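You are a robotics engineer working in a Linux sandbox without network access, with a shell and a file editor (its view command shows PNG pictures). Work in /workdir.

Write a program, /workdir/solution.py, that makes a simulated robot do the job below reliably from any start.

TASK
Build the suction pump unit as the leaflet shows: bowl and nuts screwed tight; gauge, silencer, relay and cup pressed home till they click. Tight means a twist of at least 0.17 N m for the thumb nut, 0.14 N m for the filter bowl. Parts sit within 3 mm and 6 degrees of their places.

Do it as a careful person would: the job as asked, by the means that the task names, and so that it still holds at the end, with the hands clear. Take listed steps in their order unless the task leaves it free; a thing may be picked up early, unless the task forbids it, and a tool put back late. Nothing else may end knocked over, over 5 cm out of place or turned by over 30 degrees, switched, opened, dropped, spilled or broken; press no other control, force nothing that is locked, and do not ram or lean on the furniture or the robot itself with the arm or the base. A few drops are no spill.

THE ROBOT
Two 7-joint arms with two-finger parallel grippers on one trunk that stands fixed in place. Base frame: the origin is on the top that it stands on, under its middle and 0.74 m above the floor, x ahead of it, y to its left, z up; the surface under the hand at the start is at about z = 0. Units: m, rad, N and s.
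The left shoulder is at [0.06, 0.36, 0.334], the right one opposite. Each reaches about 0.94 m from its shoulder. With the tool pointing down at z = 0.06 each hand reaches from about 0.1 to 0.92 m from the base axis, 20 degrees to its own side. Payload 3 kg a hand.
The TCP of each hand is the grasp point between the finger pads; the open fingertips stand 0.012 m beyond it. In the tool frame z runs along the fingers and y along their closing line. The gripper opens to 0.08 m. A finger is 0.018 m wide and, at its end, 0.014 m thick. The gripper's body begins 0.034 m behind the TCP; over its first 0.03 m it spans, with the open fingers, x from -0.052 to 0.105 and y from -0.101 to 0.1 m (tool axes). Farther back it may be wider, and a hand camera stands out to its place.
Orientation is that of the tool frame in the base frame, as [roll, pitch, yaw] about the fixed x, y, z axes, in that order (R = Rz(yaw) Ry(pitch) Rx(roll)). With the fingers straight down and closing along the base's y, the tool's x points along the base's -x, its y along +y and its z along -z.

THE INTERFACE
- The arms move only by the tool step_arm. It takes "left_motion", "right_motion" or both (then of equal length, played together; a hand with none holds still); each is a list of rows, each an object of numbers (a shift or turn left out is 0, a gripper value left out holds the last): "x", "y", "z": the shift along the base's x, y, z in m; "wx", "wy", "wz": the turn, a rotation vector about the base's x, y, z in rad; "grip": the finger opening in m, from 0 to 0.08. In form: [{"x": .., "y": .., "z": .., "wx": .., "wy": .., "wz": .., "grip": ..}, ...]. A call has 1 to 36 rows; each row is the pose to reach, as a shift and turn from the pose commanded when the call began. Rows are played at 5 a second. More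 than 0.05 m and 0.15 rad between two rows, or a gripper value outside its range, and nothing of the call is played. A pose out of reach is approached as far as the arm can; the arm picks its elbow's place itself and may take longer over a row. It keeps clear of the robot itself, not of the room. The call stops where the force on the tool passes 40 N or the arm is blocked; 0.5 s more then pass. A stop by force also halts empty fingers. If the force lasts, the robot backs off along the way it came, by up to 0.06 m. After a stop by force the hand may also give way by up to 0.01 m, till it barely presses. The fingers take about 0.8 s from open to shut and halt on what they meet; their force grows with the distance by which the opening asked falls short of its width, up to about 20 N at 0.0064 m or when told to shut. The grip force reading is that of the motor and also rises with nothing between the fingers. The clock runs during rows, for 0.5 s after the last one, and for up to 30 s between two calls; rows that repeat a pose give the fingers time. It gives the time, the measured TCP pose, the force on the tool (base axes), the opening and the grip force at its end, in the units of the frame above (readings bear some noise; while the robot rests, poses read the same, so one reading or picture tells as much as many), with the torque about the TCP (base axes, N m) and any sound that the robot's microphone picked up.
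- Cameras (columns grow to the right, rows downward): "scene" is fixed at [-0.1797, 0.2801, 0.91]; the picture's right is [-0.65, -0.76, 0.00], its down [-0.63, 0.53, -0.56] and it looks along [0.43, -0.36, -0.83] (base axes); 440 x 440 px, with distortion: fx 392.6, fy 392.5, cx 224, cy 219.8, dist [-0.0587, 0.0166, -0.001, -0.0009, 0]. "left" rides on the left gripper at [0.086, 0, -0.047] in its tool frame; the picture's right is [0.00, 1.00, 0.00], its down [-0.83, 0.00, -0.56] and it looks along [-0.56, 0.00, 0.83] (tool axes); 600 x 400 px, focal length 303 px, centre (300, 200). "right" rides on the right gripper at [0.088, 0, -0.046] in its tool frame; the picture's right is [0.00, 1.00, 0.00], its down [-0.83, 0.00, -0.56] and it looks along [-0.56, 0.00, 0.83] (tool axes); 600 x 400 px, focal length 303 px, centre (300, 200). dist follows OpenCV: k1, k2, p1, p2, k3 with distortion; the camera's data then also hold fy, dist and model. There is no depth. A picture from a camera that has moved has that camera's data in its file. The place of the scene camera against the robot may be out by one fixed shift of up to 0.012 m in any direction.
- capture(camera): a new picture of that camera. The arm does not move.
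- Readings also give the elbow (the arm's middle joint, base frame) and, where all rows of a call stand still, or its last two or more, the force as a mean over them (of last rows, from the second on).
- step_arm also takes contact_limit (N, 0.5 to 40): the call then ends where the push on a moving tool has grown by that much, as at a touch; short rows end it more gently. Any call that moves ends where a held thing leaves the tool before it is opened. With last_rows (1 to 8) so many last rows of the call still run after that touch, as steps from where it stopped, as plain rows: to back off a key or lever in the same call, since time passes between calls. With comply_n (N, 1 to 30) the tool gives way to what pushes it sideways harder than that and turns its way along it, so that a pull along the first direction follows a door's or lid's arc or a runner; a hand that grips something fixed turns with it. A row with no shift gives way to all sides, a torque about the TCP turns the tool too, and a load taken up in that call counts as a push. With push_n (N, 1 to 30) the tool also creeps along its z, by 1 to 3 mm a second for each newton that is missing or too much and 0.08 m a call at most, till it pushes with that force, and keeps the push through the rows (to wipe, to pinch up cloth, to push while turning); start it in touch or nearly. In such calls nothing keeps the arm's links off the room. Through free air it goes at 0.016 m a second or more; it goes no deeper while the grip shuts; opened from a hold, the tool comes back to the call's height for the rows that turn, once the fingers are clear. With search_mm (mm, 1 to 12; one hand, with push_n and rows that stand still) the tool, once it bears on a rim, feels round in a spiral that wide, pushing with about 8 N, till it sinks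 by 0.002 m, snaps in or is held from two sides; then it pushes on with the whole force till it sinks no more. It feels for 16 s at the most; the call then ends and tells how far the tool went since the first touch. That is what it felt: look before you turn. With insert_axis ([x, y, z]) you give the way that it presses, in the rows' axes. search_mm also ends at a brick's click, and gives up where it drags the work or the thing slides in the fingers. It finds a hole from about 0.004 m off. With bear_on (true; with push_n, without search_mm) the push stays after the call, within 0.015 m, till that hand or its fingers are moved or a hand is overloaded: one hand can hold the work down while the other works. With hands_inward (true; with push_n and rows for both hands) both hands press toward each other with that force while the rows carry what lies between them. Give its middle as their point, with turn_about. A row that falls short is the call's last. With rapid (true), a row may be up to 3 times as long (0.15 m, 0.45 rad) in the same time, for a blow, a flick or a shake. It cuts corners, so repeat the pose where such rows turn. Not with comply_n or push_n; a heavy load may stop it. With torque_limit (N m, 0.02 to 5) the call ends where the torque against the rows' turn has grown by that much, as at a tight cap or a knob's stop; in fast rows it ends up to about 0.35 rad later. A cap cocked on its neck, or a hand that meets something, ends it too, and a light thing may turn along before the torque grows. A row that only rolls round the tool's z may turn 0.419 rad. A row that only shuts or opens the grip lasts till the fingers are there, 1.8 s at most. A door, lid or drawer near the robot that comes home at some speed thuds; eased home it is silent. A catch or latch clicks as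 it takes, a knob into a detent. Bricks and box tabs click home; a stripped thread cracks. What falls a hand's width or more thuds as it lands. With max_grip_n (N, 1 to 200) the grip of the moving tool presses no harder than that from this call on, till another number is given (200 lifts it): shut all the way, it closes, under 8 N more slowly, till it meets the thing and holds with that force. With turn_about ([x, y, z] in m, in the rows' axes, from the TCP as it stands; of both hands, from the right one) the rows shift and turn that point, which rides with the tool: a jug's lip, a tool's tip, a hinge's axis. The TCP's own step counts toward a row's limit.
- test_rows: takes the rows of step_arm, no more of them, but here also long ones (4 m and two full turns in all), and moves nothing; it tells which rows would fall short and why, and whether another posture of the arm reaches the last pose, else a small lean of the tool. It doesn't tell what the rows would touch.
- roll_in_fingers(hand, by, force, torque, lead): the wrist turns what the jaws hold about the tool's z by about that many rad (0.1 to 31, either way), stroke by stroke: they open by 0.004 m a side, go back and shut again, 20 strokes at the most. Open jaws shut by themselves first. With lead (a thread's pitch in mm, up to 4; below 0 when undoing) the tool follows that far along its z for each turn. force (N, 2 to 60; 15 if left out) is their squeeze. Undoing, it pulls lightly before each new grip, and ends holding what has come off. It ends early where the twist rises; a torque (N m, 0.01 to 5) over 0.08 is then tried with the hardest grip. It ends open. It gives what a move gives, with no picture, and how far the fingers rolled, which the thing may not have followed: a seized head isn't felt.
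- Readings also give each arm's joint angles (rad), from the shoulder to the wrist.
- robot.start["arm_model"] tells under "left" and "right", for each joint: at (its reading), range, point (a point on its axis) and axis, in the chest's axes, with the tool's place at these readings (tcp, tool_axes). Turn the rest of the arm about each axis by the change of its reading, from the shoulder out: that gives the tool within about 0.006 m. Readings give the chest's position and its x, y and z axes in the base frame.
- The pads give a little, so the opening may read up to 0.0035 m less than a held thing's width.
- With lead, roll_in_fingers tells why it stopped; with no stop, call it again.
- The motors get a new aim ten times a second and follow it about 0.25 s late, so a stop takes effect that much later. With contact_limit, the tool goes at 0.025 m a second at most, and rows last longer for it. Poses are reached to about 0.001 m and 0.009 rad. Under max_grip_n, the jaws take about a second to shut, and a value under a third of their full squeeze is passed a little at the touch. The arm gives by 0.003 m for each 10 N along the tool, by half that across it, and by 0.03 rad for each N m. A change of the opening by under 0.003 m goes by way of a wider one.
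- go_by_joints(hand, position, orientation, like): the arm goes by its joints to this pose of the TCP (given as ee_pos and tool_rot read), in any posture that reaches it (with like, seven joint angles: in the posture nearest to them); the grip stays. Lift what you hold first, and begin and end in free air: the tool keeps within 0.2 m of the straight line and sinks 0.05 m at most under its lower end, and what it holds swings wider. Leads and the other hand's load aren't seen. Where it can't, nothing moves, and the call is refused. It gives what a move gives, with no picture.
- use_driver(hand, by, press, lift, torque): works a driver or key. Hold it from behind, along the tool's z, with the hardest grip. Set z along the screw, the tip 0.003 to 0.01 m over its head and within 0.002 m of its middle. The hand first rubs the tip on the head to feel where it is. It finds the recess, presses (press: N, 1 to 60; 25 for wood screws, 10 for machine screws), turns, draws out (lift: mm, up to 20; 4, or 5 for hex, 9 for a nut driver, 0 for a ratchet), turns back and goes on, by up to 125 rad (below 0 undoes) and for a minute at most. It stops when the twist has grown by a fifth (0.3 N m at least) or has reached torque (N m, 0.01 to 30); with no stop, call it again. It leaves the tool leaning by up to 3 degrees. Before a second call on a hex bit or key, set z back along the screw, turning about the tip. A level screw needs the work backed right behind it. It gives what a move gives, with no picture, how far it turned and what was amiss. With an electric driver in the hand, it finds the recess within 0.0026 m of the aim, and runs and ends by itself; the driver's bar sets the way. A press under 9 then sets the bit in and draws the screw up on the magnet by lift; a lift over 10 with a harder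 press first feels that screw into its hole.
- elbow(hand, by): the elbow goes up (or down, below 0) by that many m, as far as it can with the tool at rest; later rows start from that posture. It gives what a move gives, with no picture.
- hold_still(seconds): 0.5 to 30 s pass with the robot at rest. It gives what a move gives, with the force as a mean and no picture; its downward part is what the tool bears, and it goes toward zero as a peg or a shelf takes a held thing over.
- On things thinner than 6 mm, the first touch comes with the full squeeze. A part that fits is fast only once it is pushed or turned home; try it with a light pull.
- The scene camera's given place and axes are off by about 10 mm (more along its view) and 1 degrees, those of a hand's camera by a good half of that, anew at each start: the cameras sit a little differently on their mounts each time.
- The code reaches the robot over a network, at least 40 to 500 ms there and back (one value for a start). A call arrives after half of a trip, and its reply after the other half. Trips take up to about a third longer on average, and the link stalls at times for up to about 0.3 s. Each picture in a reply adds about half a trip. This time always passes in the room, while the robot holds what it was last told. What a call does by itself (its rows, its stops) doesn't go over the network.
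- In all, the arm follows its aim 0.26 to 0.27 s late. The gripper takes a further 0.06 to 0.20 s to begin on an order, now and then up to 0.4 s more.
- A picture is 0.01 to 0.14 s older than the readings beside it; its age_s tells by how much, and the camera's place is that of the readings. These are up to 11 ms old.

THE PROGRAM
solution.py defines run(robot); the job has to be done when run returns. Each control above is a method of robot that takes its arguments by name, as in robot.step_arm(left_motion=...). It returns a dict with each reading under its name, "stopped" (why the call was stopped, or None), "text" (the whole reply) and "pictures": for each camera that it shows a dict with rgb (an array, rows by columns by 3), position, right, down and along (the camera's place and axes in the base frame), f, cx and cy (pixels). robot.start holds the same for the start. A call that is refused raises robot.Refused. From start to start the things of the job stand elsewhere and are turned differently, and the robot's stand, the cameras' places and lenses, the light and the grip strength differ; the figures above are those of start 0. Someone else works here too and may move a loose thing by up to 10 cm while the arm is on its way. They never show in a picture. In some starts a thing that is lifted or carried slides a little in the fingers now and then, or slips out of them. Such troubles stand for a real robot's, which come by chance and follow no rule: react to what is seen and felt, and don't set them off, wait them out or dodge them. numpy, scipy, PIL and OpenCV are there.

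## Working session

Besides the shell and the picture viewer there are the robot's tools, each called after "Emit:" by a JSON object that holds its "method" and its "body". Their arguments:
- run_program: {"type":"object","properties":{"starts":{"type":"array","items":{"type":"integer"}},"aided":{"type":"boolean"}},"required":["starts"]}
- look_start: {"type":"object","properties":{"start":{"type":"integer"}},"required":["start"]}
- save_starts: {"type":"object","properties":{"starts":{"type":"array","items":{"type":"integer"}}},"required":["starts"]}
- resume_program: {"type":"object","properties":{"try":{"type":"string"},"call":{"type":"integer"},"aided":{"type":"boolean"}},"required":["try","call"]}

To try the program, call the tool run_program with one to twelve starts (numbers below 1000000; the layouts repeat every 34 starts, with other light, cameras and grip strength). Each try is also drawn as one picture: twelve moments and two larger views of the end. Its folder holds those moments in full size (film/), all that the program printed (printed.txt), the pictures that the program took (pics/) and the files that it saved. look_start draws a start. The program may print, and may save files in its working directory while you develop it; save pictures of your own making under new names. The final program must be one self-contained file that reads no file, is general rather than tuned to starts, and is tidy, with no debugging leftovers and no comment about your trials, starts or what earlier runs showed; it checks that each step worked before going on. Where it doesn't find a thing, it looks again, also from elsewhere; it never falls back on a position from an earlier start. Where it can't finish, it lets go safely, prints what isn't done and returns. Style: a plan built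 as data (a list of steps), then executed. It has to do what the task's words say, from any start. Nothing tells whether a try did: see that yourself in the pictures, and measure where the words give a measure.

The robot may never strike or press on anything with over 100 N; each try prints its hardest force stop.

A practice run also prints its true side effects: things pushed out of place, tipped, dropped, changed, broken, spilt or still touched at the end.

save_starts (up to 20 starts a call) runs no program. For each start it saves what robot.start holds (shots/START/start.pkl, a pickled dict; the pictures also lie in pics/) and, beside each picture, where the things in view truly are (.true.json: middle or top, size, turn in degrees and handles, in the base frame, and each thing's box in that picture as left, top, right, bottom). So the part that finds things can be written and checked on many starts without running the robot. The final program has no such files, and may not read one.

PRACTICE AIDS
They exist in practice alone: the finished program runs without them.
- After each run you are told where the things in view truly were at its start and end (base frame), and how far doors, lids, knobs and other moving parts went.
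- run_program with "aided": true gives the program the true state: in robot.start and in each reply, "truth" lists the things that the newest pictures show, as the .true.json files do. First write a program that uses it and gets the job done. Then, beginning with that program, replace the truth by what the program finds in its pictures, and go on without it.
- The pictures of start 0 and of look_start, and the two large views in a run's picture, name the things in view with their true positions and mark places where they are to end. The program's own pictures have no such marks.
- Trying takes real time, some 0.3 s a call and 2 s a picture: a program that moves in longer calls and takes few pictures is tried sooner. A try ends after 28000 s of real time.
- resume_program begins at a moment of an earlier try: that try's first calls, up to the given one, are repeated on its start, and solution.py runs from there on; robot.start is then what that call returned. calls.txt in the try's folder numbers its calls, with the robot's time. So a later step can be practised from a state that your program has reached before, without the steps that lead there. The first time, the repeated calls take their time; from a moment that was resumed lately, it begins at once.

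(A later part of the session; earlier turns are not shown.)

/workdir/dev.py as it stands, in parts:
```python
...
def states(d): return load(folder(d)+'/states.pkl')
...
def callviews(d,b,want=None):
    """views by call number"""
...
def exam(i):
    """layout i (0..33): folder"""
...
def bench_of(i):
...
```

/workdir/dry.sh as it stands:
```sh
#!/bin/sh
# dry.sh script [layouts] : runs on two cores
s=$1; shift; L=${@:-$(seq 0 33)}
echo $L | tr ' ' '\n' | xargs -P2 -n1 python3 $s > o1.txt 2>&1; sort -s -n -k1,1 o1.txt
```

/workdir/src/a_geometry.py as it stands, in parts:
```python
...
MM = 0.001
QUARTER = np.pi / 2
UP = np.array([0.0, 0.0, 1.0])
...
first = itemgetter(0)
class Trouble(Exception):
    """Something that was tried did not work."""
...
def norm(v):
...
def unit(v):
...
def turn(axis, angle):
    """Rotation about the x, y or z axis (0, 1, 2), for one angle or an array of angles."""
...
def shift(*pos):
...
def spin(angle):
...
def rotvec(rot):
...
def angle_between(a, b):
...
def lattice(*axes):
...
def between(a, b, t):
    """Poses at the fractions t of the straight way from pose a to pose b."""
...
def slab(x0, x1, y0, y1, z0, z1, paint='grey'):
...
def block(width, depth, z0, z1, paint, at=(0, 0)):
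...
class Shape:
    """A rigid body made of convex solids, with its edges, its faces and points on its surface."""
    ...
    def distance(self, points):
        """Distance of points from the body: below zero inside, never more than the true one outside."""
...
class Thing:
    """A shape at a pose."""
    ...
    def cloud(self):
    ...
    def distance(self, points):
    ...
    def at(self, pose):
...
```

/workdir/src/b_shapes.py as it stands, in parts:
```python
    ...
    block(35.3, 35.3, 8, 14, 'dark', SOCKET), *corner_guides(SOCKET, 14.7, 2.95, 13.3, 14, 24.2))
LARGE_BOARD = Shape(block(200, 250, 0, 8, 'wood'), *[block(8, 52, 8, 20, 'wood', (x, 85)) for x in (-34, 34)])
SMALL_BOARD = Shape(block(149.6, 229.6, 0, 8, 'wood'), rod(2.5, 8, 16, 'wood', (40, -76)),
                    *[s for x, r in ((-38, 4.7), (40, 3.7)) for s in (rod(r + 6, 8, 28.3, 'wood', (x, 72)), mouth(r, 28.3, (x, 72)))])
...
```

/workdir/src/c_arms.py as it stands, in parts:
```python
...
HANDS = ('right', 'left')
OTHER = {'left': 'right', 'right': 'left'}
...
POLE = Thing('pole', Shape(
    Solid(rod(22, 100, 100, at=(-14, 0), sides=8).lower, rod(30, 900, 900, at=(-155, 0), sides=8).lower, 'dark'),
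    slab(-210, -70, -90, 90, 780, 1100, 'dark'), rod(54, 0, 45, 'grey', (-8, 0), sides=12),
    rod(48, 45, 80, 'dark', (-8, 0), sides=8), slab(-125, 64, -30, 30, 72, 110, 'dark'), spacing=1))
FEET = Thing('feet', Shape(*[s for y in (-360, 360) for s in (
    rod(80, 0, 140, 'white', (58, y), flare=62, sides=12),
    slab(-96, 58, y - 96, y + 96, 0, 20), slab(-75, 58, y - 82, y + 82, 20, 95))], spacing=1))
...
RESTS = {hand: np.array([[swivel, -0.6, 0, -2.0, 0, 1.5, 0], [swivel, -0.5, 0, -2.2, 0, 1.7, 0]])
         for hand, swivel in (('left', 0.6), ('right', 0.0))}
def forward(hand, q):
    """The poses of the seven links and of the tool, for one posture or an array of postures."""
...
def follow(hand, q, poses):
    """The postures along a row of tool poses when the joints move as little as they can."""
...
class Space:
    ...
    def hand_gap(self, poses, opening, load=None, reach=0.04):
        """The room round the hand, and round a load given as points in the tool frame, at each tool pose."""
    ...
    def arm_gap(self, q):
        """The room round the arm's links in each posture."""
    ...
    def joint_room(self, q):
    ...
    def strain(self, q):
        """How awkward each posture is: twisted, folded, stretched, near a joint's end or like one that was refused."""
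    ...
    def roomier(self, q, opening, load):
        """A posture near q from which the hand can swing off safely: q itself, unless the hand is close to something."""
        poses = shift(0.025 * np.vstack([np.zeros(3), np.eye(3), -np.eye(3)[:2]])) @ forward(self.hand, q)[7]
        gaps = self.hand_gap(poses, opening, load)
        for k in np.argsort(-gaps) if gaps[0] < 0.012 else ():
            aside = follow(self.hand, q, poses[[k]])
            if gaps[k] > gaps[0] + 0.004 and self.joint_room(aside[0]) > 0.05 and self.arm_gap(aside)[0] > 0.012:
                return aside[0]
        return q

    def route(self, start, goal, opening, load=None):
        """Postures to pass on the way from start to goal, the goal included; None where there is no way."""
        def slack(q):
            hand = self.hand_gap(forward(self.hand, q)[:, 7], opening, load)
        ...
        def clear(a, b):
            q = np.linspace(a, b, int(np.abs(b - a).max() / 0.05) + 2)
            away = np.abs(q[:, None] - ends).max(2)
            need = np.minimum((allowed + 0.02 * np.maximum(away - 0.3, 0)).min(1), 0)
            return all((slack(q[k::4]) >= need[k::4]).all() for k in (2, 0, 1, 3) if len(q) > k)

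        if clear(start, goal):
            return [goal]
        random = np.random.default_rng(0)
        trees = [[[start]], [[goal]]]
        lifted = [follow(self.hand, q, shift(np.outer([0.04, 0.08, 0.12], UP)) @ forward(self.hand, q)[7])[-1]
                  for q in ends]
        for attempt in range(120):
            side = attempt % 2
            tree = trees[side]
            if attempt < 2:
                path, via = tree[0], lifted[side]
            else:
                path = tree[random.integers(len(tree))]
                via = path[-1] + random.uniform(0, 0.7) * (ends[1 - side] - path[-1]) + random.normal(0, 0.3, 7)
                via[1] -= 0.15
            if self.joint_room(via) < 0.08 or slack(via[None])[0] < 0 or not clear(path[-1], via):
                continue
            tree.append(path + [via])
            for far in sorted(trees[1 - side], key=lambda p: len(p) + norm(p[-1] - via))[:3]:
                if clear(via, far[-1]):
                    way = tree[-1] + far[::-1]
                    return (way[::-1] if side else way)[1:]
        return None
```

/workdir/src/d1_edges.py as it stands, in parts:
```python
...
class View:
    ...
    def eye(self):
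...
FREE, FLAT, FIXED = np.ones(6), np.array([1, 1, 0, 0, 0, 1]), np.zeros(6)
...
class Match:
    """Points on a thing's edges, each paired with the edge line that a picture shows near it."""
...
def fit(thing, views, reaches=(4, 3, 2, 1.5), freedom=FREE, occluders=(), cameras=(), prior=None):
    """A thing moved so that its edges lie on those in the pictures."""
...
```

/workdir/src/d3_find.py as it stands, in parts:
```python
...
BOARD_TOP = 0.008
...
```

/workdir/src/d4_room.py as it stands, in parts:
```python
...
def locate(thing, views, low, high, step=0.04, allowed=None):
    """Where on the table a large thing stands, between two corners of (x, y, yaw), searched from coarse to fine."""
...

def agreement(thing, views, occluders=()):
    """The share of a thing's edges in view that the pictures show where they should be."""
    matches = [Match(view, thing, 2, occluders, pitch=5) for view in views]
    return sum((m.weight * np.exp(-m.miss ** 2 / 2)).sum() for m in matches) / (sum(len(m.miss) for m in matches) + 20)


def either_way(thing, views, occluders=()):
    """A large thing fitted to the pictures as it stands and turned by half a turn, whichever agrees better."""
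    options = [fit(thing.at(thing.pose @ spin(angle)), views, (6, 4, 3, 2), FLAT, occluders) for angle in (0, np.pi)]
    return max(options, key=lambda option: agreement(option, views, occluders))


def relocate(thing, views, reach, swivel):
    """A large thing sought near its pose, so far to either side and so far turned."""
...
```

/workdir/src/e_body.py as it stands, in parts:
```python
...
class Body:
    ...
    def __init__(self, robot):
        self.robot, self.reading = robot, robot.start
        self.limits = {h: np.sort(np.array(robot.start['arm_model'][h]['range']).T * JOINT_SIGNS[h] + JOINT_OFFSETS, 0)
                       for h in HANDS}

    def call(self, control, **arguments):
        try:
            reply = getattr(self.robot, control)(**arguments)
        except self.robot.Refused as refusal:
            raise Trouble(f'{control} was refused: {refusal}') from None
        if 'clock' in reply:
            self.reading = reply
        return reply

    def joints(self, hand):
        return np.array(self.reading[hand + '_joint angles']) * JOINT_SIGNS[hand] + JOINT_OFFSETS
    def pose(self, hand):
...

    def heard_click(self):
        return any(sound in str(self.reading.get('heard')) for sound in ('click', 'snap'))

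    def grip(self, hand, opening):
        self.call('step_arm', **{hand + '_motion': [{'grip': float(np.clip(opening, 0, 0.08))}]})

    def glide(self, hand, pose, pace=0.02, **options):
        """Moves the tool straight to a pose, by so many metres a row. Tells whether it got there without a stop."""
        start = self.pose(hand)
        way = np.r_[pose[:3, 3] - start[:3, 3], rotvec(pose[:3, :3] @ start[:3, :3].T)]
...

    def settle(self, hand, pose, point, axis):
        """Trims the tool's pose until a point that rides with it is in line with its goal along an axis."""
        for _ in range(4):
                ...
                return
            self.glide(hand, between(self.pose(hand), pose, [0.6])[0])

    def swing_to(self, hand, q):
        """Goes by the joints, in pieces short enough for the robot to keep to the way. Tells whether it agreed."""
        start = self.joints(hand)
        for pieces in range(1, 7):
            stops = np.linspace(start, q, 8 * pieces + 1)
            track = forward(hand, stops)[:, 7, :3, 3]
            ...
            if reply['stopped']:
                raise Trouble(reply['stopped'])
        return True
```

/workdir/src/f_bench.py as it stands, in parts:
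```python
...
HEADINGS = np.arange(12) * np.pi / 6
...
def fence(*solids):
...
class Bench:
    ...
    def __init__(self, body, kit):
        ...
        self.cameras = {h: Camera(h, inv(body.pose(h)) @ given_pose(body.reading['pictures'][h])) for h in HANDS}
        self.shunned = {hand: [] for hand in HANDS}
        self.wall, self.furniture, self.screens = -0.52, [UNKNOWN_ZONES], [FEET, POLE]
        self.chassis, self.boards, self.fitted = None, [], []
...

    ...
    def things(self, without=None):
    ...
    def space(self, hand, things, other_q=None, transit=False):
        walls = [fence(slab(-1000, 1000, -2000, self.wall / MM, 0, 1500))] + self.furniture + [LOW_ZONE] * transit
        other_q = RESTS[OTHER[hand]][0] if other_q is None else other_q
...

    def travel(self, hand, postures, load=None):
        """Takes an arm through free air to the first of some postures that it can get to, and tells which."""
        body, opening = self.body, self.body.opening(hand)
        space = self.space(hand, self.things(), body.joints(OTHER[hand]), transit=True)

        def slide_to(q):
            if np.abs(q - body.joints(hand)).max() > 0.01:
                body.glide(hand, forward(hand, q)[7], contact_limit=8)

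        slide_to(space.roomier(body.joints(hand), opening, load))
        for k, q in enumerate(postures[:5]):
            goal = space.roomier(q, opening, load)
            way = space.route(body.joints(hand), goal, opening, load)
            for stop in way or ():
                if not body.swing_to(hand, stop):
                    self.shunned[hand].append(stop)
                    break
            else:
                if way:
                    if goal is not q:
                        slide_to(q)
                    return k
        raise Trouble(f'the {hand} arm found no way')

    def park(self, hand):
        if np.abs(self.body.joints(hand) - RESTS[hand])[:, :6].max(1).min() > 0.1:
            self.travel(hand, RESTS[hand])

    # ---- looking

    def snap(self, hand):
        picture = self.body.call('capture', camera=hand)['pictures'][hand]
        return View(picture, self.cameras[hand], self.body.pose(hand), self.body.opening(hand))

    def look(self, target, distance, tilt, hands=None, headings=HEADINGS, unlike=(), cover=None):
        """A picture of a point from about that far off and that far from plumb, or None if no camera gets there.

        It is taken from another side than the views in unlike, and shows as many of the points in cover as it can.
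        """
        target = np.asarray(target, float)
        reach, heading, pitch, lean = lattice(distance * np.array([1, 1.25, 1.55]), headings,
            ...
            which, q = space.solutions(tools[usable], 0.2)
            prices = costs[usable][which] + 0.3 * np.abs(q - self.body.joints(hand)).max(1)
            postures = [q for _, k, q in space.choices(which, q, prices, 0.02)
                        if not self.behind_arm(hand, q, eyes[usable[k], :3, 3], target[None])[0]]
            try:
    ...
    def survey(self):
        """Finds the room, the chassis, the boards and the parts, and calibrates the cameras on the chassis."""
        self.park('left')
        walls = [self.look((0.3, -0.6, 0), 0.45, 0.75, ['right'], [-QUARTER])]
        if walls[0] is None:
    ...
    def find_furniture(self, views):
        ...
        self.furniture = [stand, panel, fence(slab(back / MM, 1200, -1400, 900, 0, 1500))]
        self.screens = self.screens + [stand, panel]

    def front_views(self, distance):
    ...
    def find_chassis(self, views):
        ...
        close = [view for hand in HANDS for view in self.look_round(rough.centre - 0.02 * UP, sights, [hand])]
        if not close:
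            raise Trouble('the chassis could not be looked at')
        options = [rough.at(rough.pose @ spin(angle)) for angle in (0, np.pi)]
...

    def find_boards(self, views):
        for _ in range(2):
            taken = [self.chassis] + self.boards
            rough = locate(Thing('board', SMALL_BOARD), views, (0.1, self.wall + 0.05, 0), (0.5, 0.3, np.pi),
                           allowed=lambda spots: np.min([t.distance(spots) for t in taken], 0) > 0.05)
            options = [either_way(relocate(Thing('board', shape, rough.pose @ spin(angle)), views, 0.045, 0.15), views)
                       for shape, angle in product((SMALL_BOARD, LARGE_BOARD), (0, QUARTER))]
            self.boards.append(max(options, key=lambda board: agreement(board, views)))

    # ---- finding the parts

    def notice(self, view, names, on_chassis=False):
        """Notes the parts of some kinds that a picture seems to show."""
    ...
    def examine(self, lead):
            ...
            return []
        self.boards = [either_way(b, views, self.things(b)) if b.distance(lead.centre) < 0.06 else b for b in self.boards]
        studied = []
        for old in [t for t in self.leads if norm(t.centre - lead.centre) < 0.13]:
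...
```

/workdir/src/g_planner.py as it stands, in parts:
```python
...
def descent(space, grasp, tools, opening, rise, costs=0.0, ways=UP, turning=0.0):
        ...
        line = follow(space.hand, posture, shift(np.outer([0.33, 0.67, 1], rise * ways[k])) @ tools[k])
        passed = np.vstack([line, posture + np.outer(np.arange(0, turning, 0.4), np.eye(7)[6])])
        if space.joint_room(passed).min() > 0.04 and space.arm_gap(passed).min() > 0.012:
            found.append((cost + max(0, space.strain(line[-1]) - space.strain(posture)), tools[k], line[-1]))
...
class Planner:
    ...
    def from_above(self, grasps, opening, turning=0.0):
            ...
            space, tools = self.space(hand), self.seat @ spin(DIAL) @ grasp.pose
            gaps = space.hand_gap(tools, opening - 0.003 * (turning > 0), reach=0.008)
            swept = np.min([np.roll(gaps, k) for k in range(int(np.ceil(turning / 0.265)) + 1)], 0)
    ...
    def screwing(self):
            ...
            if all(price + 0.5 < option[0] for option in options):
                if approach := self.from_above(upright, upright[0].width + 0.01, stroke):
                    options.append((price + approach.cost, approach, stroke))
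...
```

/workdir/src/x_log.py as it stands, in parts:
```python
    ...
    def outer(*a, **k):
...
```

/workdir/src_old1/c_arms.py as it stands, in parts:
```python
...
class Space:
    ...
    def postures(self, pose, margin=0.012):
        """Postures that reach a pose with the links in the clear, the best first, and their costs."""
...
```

```bash
cd /workdir && for d in 2 9 23 13 15 20; do echo == $d; grep -E 'roll_in|SITS' runs/017_start$d/log.txt | sed -E 's/ +/ /g; s/STOP.*q7/STOP q7/; s/\[.fingers rolled: ([0-9.]+).*\] q7/\1 q7/' | cut -c1-190 | tail -n +3; done | head -60
```

```text
== 2
121 266 21 SITS at 42.8 <clamp plate [359 -73 45] t0 y91 err[-0.3 -0.7 0.3]> <chassis [317 -123 41] t0 y-89 err[-0.6 -1.2 -0.2]>
146 318 23 SITS at 54.4 <thumb nut [358 -23 61] t0 y31 err[-0.9 -0.5 0.9]> <chassis [317 -123 41] t0 y-89 err[-0.7 -1.1 -0.2]>
153 397 23 . l roll_in_fingers > [358.0 -21.3 70.3] F [ 0. -1. -0.] o34.7 g0 19.548 q7 3.31
154 457 23 . l roll_in_fingers > [354.9 -18.8 68.6] F [-0. 0. 0.] o34.8 g0 15.708 q7 3.29
155 495 23 . l roll_in_fingers > [354.7 -18.9 70.4] F [ 0. -0. 0.] o34.4 g0 STOP q7 2.57
157 498 24 SITS at 46.7 <thumb nut [354 -19 53] t0 y32 err[-1.2 -0.0 -0.8]> <chassis [315 -120 41] t0 y-88 err[-0.6 0.6 -0.2]>
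184 553 26 SITS at 54.0 <thumb nut [358 -120 61] t0 y32 err[-0.5 -1.2 0.5]> <chassis [316 -122 41] t0 y-88 err[-0.5 -0.5 -0.2]>
191 635 26 . l roll_in_fingers > [358.2 -119.0 67.7] F [0. 0. 1.] o36.7 g0 19.722 q7 3.40
192 696 26 . l roll_in_fingers > [358.3 -118.8 67.6] F [-1. -1. -1.] o34.6 g0 15.708 q7 3.40
193 744 26 . l roll_in_fingers > [357.6 -118.9 68.7] F [ 0. -1. -1.] o34.5 g0 STOP q7 1.71
195 748 26 SITS at 47.8 <thumb nut [358 -120 54] t0 y32 err[-0.5 -0.9 0.3]> <chassis [316 -121 41] t0 y-88 err[-0.4 -1.0 -0.2]>
== 9
182 336 24 SITS at 43.1 <clamp plate [346 -112 46] t0 y93 err[-0.3 0.6 0.6]> <chassis [306 -165 41] t0 y-87 err[0.3 0.5 -0.2]>
205 379 27 SITS at 54.3 <thumb nut [344 -63 61] t0 y-87 err[0.6 0.0 0.8]> <chassis [307 -165 41] t0 y-87 err[0.5 0.1 -0.2]>
212 458 27 . r roll_in_fingers > [342.6 -63.7 67.2] F [-0. -0. 0.] o37.0 g0 19.024 q7 2.07
213 518 27 . r roll_in_fingers > [342.9 -62.9 63.9] F [-0. -0. 0.] o34.9 g0 15.708 q7 2.06
214 553 27 . r roll_in_fingers > [342.6 -63.4 63.0] F [ 0. 0. -0.] o34.5 g0 STOP q7 -0.09
216 556 27 SITS at 48.2 <thumb nut [343 -62 55] t0 y-87 err[0.2 0.9 0.7]> <chassis [307 -164 41] t0 y-87 err[0.5 0.9 -0.2]>
244 605 29 SITS at 54.1 <thumb nut [348 -162 61] t0 y33 err[0.4 1.2 0.6]> <chassis [306 -164 41] t0 y-87 err[0.5 1.0 -0.2]>
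251 683 29 . l roll_in_fingers > [347.7 -162.9 69.1] F [-0. -0. 1.] o37.1 g0 19.722 q7 3.36
252 745 29 . l roll_in_fingers > [347.5 -162.9 68.8] F [ 0. 0. -2.] o36.5 g0 15.708 q7 3.36
253 812 29 . l roll_in_fingers > [347.6 -164.0 70.5] F [0. 0. 0.] o34.8 g0 15.708 q7 3.37
254 877 29 . l roll_in_fingers > [348.1 -160.3 70.8] F [-0. -0. 0.] o36.9 g0 15.708 q7 3.38
255 942 29 . l roll_in_fingers > [347.0 -160.0 71.2] F [-0. -1. -0.] o36.9 g0 15.708 q7 3.37
256 1004 29 . l roll_in_fingers > [347.6 -161.6 71.0] F [ 1. -1. 0.] o36.6 g0 11.99 q7 2.83
258 1007 29 SITS at 48.3 <thumb nut [348 -163 55] t0 y33 err[0.3 0.4 0.8]> <chassis [306 -165 41] t0 y-87 err[0.3 0.3 -0.2]>
264 1071 30 . l roll_in_fingers > [347.5 -162.3 68.6] F [-0. -0. -1.] o36.5 g0 STOP q7 1.77
266 1074 30 SITS at 47.6 <thumb nut [349 -162 54] t0 y33 err[0.7 -0.2 0.1]> <chassis [307 -164 41] t0 y-87 err[0.8 0.7 -0.2]>
299 1138 35 SITS at 38.1 <valve coil [269 -258 53] t0 y33 err[0.4 0.4 1.1]> <chassis [306 -163 41] t0 y-87 err[0.3 1.5 -0.2]>
352 1212 39 SITS at 32.2 <filter element [266 -190 47] t0 y33 err[1.0 2.4 -0.8]> <chassis [307 -163 41] t0 y-87 err[0.6 1.7 -0.2]>
399 1274 42 SITS at 74.0 <thumb nut [269 -258 80] t0 y-87 err[0.5 0.9 1.5]> <chassis [307 -164 41] t0 y-87 err[0.7 -0.0 -0.2]>
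404 1344 42 . l roll_in_fingers > [268.3 -258.3 89.6] F [ 0. 0. -0.] o36.7 g0 19.024 q7 3.36
405 1405 42 . l roll_in_fingers > [268.3 -258.0 88.2] F [1. 1. 0.] o34.7 g0 15.708 q7 3.35
406 1439 42 . l roll_in_fingers > [267.5 -258.3 87.8] F [ 0. 1. -0.] o34.7 g0 STOP q7 1.44
408 1442 42 SITS at 68.0 <thumb nut [269 -258 74] t0 y-87 err[1.1 0.1 1.5]> <chassis [307 -164 41] t0 y-87 err[1.7 0.0 -0.2]>
435 1498 45 SITS at 32.8 <filter bowl [265 -190 57] t0 y-72 err[0.3 1.3 1.6]> <chassis [306 -164 41] t0 y-87 err[0.2 0.2 -0.2]>
440 1582 45 . l roll_in_fingers > [265.0 -191.0 62.5] F [-1. 0. -0.] o52.7 g0 STOP q7 1.68
442 1586 45 SITS at 25.4 <filter bowl [266 -189 49] t0 y-73 err[0.7 1.7 0.2]> <chassis [307 -164 41] t0 y-88 err[1.6 0.4 -0.2]>
508 1720 59 SITS at 15.5 <bronze silencer [350 -213 37] t0 y-162 err[0.4 0.7 0.5]> <chassis [306 -163 41] t0 y-87 err[1.1 0.8 -0.2]>
== 23
== 13
== 15
== 20
140 265 21 SITS at 42.9 <clamp plate [322 -74 45] t0 y88 err[0.7 0.8 0.4]> <chassis [278 -122 41] t0 y-92 err[1.7 -0.4 -0.2]>
173 329 25 SITS at 55.1 <thumb nut [324 -23 62] t0 y28 err[1.7 0.6 1.6]> <chassis [278 -122 41] t0 y-92 err[2.1 0.2 -0.2]>
```

```bash
cd /workdir
python3 - <<'EOF'
import re
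def sub(f,a,b,n=1):
    s=open(f).read(); assert s.count(a)>=1,(f,a); open(f,'w').write(s.replace(a,b) if n==0 else s.replace(a,b,n))
# shapes
sub('src/b_shapes.py',"""LARGE_BOARD = Shape(block(200, 250, 0, 8, 'wood'), *[block(8, 52, 8, 20, 'wood', (x, 85)) for x in (-34, 34)])
""","""LARGE_BOARD = Shape(block(200, 250, 0, 8, 'wood'), *[block(8, 56, 8, 20, 'wood', (x, 85)) for x in (-31, 31)])
LADEN_BOARD = Shape(*LARGE_BOARD.solids, block(123.8, 45.6, 20, 25, 'blue', (0, 85.7)))
""")
sub('src/d4_room.py','''def agreement(thing, views, occluders=()):
    """The share of a thing's edges in view that the pictures show where they should be."""
    matches = [Match(view, thing, 2, occluders, pitch=5) for view in views]
    return sum((m.weight * np.exp(-m.miss ** 2 / 2)).sum() for m in matches) / (sum(len(m.miss) for m in matches) + 20)


def either_way(thing, views, occluders=()):
    """A large thing fitted to the pictures as it stands and turned by half a turn, whichever agrees better."""
    options = [fit(thing.at(thing.pose @ spin(angle)), views, (6, 4, 3, 2), FLAT, occluders) for angle in (0, np.pi)]
    return max(options, key=lambda option: agreement(option, views, occluders))
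''','''def agreement(thing, views, occluders=(), skip=0):
    """The share of a thing's edges in view that the pictures show where they should be, but for its first solids."""
    matches = [Match(view, thing, 2, occluders, pitch=5) for view in views]
    hits = np.hstack([(m.weight * np.exp(-m.miss ** 2 / 2))[thing.shape.owner[m.edges] >= skip] for m in matches])
    return hits.sum() / (len(hits) + 20)


def either_way(board, views, occluders):
    """A board fitted to the pictures as it lies and turned by half a turn, whichever shows its fixtures better."""
    options = [fit(board.at(board.pose @ spin(angle)), views, (6, 4, 3, 2), FLAT, occluders) for angle in (0, np.pi)]
    return max(options, key=lambda option: agreement(option, views, occluders, skip=1))
''')
# arms
sub('src/c_arms.py','''        poses = shift(0.025 * np.vstack([np.zeros(3), np.eye(3), -np.eye(3)[:2]])) @ forward(self.hand, q)[7]
        gaps = self.hand_gap(poses, opening, load)
        for k in np.argsort(-gaps) if gaps[0] < 0.012 else ():
            aside = follow(self.hand, q, poses[[k]])
            if gaps[k] > gaps[0] + 0.004 and self.joint_room(aside[0]) > 0.05 and self.arm_gap(aside)[0] > 0.012:
                return aside[0]
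        return q

    def route(self, start, goal, opening, load=None):
        """Postures to pass on the way from start to goal, the goal included; None where there is no way."""
''','''        steps = 0.05 * unit(lattice((0, 1, -1), (0, 1, -1), (0, 1)))
        poses = shift(np.multiply.outer([0.25, 0.5, 1], steps)) @ forward(self.hand, q)[7]
        gaps = self.hand_gap(poses.reshape(-1, 4, 4), opening, load).reshape(3, -1)
        for k in np.argsort(-gaps.sum(0)) if gaps[0, 0] < 0.015 else ():
            if gaps[2, k] > gaps[0, 0] + 0.004 and gaps[:, k].min() > gaps[0, 0] - 0.001:
                line = follow(self.hand, q, poses[:, k])
                if self.joint_room(line).min() > 0.04 and self.arm_gap(line).min() > 0.012:
                    return line[-1]
        return q

    def route(self, start, goal, opening, load, trail):
        """Postures to pass on the way from start to goal, the goal included; None where there is no way.

        Ways grow from both ends: by lifting the hand, by chance, by the posture of rest and back along the arm's trail.
        """
''')
sub('src/c_arms.py','''        random = np.random.default_rng(0)
        trees = [[[start]], [[goal]]]
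        lifted = [follow(self.hand, q, shift(np.outer([0.04, 0.08, 0.12], UP)) @ forward(self.hand, q)[7])[-1]
                  for q in ends]
        for attempt in range(120):
            side = attempt % 2
            tree = trees[side]
            if attempt < 2:
                path, via = tree[0], lifted[side]
            else:
                path = tree[random.integers(len(tree))]
                via = path[-1] + random.uniform(0, 0.7) * (ends[1 - side] - path[-1]) + random.normal(0, 0.3, 7)
                via[1] -= 0.15
            if self.joint_room(via) < 0.08 or slack(via[None])[0] < 0 or not clear(path[-1], via):
                continue
            tree.append(path + [via])
            for far in sorted(trees[1 - side], key=lambda p: len(p) + norm(p[-1] - via))[:3]:
                if clear(via, far[-1]):
                    way = tree[-1] + far[::-1]
                    return (way[::-1] if side else way)[1:]
        return None
''','''        random, trees = np.random.default_rng(len(self.shunned)), [[[start]], [[goal]]]
        lifted = [(side, follow(self.hand, q, shift(np.outer([0.04, 0.08, 0.12], UP)) @ forward(self.hand, q)[7])[-1])
                  for side, q in enumerate(ends)]
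        known, chance = [(1, RESTS[self.hand][0])] + [(0, q) for q in trail[::-1]], [(0, None), (1, None)]
        for side, via in lifted + 8 * chance + known + 50 * chance:
            tree = trees[side]
            if via is None:
                root = tree[random.integers(len(tree))][-1]
                via = root + random.uniform(0, 0.7) * (ends[1 - side] - root) + random.normal(0, 0.3, 7) - 0.15 * np.eye(7)[1]
            if self.joint_room(via) < 0.06 or self.strain(via) > 5 or slack(via[None])[0] < -0.015:
                continue
            joined = []
            for paths in (tree, trees[1 - side]):
                nearest = sorted(paths, key=lambda path: 0.3 * len(path) + norm(path[-1] - via))[:2]
                if not (path := next((path for path in nearest if clear(path[-1], via)), None)):
                    break
                joined.append(path)
            if len(joined) == 2:
                way = joined[0] + [via] + joined[1][::-1]
                return (way[::-1] if side else way)[1:]
            tree += [path + [via] for path in joined]
        return None
''')
sub('src/c_arms.py',"slack(via[None])[0] < -0.015:","slack(via[None])[0] < 0:")
# planner
sub('src/g_planner.py',"        passed = np.vstack([line, posture + np.outer(np.arange(0, turning, 0.4), np.eye(7)[6])])\n",
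"        passed = np.vstack([line, follow(space.hand, posture, tools[k] @ spin(np.linspace(0, turning, int(turning / 0.3) + 2)))])\n")
sub('src/g_planner.py',"space.hand_gap(tools, opening - 0.003 * (turning > 0), reach=0.008)","space.hand_gap(tools, opening, reach=0.008)")
sub('src/g_planner.py',"upright[0].width + 0.01, stroke","upright[0].width + 0.0075, stroke")
# body
s=open('src/e_body.py').read()
s=s.replace("self.robot, self.reading = robot, robot.start\n","self.robot, self.reading, self.clicks = robot, robot.start, 0\n")
s=s.replace("""            self.reading = reply
        return reply
""","""            self.reading = reply
        self.clicks += any(sound in str(reply.get('heard')) for sound in ('click', 'snap'))
        return reply
""")
s=s.replace("""    def heard_click(self):
        return any(sound in str(self.reading.get('heard')) for sound in ('click', 'snap'))

""","")
a=s.index("    def glide(");b=s.index("    def settle(")
s=s[:a]+'''    def motion(self, hand, pose, pace=0.02, **fingers):
        """The rows that take the tool straight to a pose, by so many metres each."""
        start = self.pose(hand)
        way = np.r_[pose[:3, 3] - start[:3, 3], rotvec(pose[:3, :3] @ start[:3, :3].T)]
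        count = min(36, int(max(norm(way[:3]) / pace, norm(way[3:]) / 0.13)) + 1)
        return {hand + '_motion': [dict(zip(('x', 'y', 'z', 'wx', 'wy', 'wz'), (way * (k + 1) / count).tolist()), **fingers)
                                   for k in range(count)]}

    def reaches(self, hand, pose):
        """Whether the robot would take the tool straight to a pose."""
        return 'would fall short' not in self.call('test_rows', **self.motion(hand, pose))['text']

    def glide(self, hand, pose, limit, pace=0.02):
        """Moves the tool straight to a pose, or until it pushes with so many newtons. Tells whether it got there."""
        reply = self.call('step_arm', **self.motion(hand, pose, pace), contact_limit=limit)
        return not reply['stopped'] and norm(self.pose(hand)[:3, 3] - pose[:3, 3]) < 0.005

    def nudge(self, hand, offset, limit, pace=0.02):
        return self.glide(hand, shift(offset) @ self.pose(hand), limit, pace)

'''+s[b:]
s=s.replace("self.glide(hand, between(self.pose(hand), pose, [0.6])[0])","self.call('step_arm', **self.motion(hand, between(self.pose(hand), pose, [0.6])[0]))")
s=s.replace('''Tells whether it agreed."""
        start = self.joints(hand)
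        for pieces in range(1, 7):
''','''Tells whether it did."""
        start = self.joints(hand)
        for pieces in range(int(np.abs(q - start)[:6].max() / 1.2) + 1, 8):
''')
s=s.replace("""                raise Trouble(reply['stopped'])
""","""                raise Trouble(reply['stopped'])
            if np.abs(self.joints(hand) - stop).max() > 0.15:
                return False
""")
open('src/e_body.py','w').write(s)
# bench
f='src/f_bench.py'
sub(f,"        self.shunned = {hand: [] for hand in HANDS}\n","        self.shunned, self.trails = ({hand: [] for hand in HANDS} for _ in range(2))\n")
sub(f,"fence(slab(-1000, 1000, -2000, self.wall / MM, 0, 1500))","fence(slab(-1000, 1000, -2000, self.wall / MM + 12 * transit, 0, 1500))")
s=open(f).read();a=s.index("    def travel(");b=s.index("    # ---- looking")
s=s[:a]+'''    def travel(self, hand, postures, load=None):
        """Takes an arm through free air to the first of some postures that it can get to, and tells which."""
        body, opening, trail = self.body, self.body.opening(hand), self.trails[hand]
        space = self.space(hand, self.things(), body.joints(OTHER[hand]), transit=True)

        def slide_to(q):
            return np.abs(q - body.joints(hand)).max() < 0.01 or body.glide(hand, forward(hand, q)[7], 8)

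        def swing_to(q):
            trail.append(body.joints(hand))
            if not (arrived := body.swing_to(hand, q)):
                self.shunned[hand].append(q)
            return arrived

        slide_to(space.roomier(body.joints(hand), opening, load))
        for k, q in enumerate(postures[:5]):
            goal = space.roomier(q, opening, load)
            for _ in range(2):
                if not (way := space.route(body.joints(hand), goal, opening, load, trail[-12:])):
                    break
                if all(map(swing_to, way)) and (goal is q or slide_to(q)):
                    return k
        self.shunned[hand] += list(postures[:5])
        raise Trouble(f'the {hand} arm found no way')

    def park(self, hand):
        if np.abs(self.body.joints(hand) - RESTS[hand])[:, :6].max(1).min() > 0.1:
            self.travel(hand, RESTS[hand])
        self.trails[hand].clear()

    def free_spots(self):
        """Level spots on the table and the boards with room all round, the best first."""
        spots = lattice(np.arange(0.16, 0.52, 0.02), np.arange(self.wall + 0.12, 0.3, 0.02), [0.004])
        ring = spots[:, None] + 0.035 * turn(2, HEADINGS)[:, 0]
        on_board = np.min([board.distance(ring) for board in self.boards], 0) < 0
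        spots[:, 2] = BOARD_TOP * on_board[:, 0]
        raised = np.vstack([points[points[:, 2] > BOARD_TOP * (t in self.boards) + 0.002, :2]
                            for t in self.things() for points in [t.cloud()]])
        room = np.min([cKDTree(raised).query(spots[:, :2])[0], FEET.distance(spots) - 0.06]
                      + [t.distance(spots + 0.004 * UP) - 0.03 for t in self.screens], 0)
        worth = np.minimum(room, 0.11) - 0.05 * norm(spots - self.chassis.centre) - 0.05 * np.ptp(on_board * 1, axis=1)
        return spots[np.argsort(-worth)]

'''+s[b:]
s=s.replace("""            prices = costs[usable][which] + 0.3 * np.abs(q - self.body.joints(hand)).max(1)
""","""            prices = costs[usable][which] + 0.3 * np.abs(q - self.body.joints(hand)).max(1)
            prices[space.strain(q) > 4] = np.inf
""")
s=s.replace("""        self.park('left')
        walls =""","""        self.chassis, self.boards, self.leads = None, [], {}
        self.park('left')
        walls =""")
s=s.replace("        self.screens = self.screens + [stand, panel]\n","        self.screens = [FEET, POLE, stand, panel]\n")
s=s.replace("""        if not close:
            raise Trouble('the chassis could not be looked at')""","""        if any(sum(view.camera is camera for view in close) < 2 for camera in self.cameras.values()):
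            raise Trouble('the chassis could not be looked at with both cameras')""")
a=s.index("    def find_boards(");b=s.index("    # ---- finding the parts")
s=s[:a]+'''    def find_boards(self, views):
        for _ in range(2):
            taken = [self.chassis] + self.boards
            rough = locate(Thing('board', SMALL_BOARD), views, (0.1, self.wall + 0.05, 0), (0.5, 0.3, np.pi),
                           allowed=lambda spots: np.min([t.distance(spots) for t in taken], 0) > 0.05)
            options = [relocate(Thing('board', shape, rough.pose @ spin(angle)), views, 0.045, 0.15)
                       for shape, angle in product((SMALL_BOARD, LARGE_BOARD), (0, QUARTER))]
            board = max((fit(t, views, (6, 4, 3, 2), FLAT) for t in options), key=lambda t: agreement(t, views))
            as_found = Thing('board', LADEN_BOARD if board.shape is LARGE_BOARD else board.shape, board.pose)
            self.boards.append(board.at(either_way(as_found, views, self.screens).pose))

'''+s[b:]
s=s.replace("""        self.boards = [either_way(b, views, self.things(b)) if b.distance(lead.centre) < 0.06 else b for b in self.boards]
""","""        self.boards = [fit(board, views, (4, 3, 2), FLAT, self.things(board)) if board.distance(lead.centre) < 0.06 else board
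                       for board in self.boards]
""")
open(f,'w').write(s)
EOF
cat > t58.py <<'EOF'
from dev import *
for i in map(int,sys.argv[1:]):
    b=bench_of(i);s=[x for x in states(exam(i)) if x['tag']=='surveyed'][0];V=[v for n,v in callviews(exam(i),b,range(s['n']+1)).items()]
    ov=[v for v in V if v.pose[2,2]<-.9 and v.eye[2]>.3];true=b.boards;b.boards=[];b.find_boards(ov);out=[]
    for B in b.boards:
        T=[t for t in true if t.shape is B.shape]
        out.append('%s %.0fmm %.0fdeg'%('L' if B.shape is LARGE_BOARD else 'S',1e3*norm(T[0].centre-B.centre),np.degrees(angle_between(T[0].pose[:3,0],B.pose[:3,0]))))
    print(i,*out,flush=True)
EOF
time ./dry.sh t58.py | tr '\n' ';'
```

```text
0 S 0mm 0deg L 1mm 0deg;1 S 0mm 0deg L 1mm 0deg;2 S 0mm 0deg L 1mm 0deg;3 S 0mm 0deg L 1mm 0deg;4 S 0mm 0deg L 0mm 0deg;5 S 0mm 0deg L 1mm 0deg;6 S 1mm 1deg L 0mm 0deg;7 S 0mm 0deg L 0mm 0deg;8 S 0mm 0deg L 1mm 0deg;9 S 0mm 1deg L 0mm 0deg;10 S 0mm 0deg L 0mm 0deg;11 S 0mm 0deg L 0mm 0deg;12 S 0mm 0deg L 1mm 0deg;13 S 1mm 0deg L 0mm 0deg;14 S 0mm 0deg L 1mm 0deg;15 S 0mm 0deg L 0mm 0deg;16 S 0mm 0deg L 1mm 0deg;17 S 0mm 0deg L 1mm 0deg;18 S 0mm 0deg L 0mm 0deg;19 S 1mm 0deg L 0mm 0deg;20 S 0mm 0deg L 1mm 0deg;21 S 0mm 0deg L 0mm 0deg;22 S 1mm 0deg L 1mm 0deg;23 S 0mm 0deg L 1mm 0deg;24 S 1mm 0deg L 1mm 0deg;25 S 0mm 0deg L 1mm 0deg;26 S 0mm 0deg L 1mm 0deg;27 S 0mm 0deg L 0mm 0deg;28 L 573mm 97deg L 1mm 0deg;29 S 1mm 0deg L 0mm 0deg;30 S 1mm 0deg L 1mm 0deg;31 S 10mm 0deg L 1mm 0deg;32 S 1mm 0deg L 1mm 0deg;33 S 0mm 0deg L 0mm 0deg;
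real	1m28.055s
user	2m27.748s
sys	0m17.985s
```

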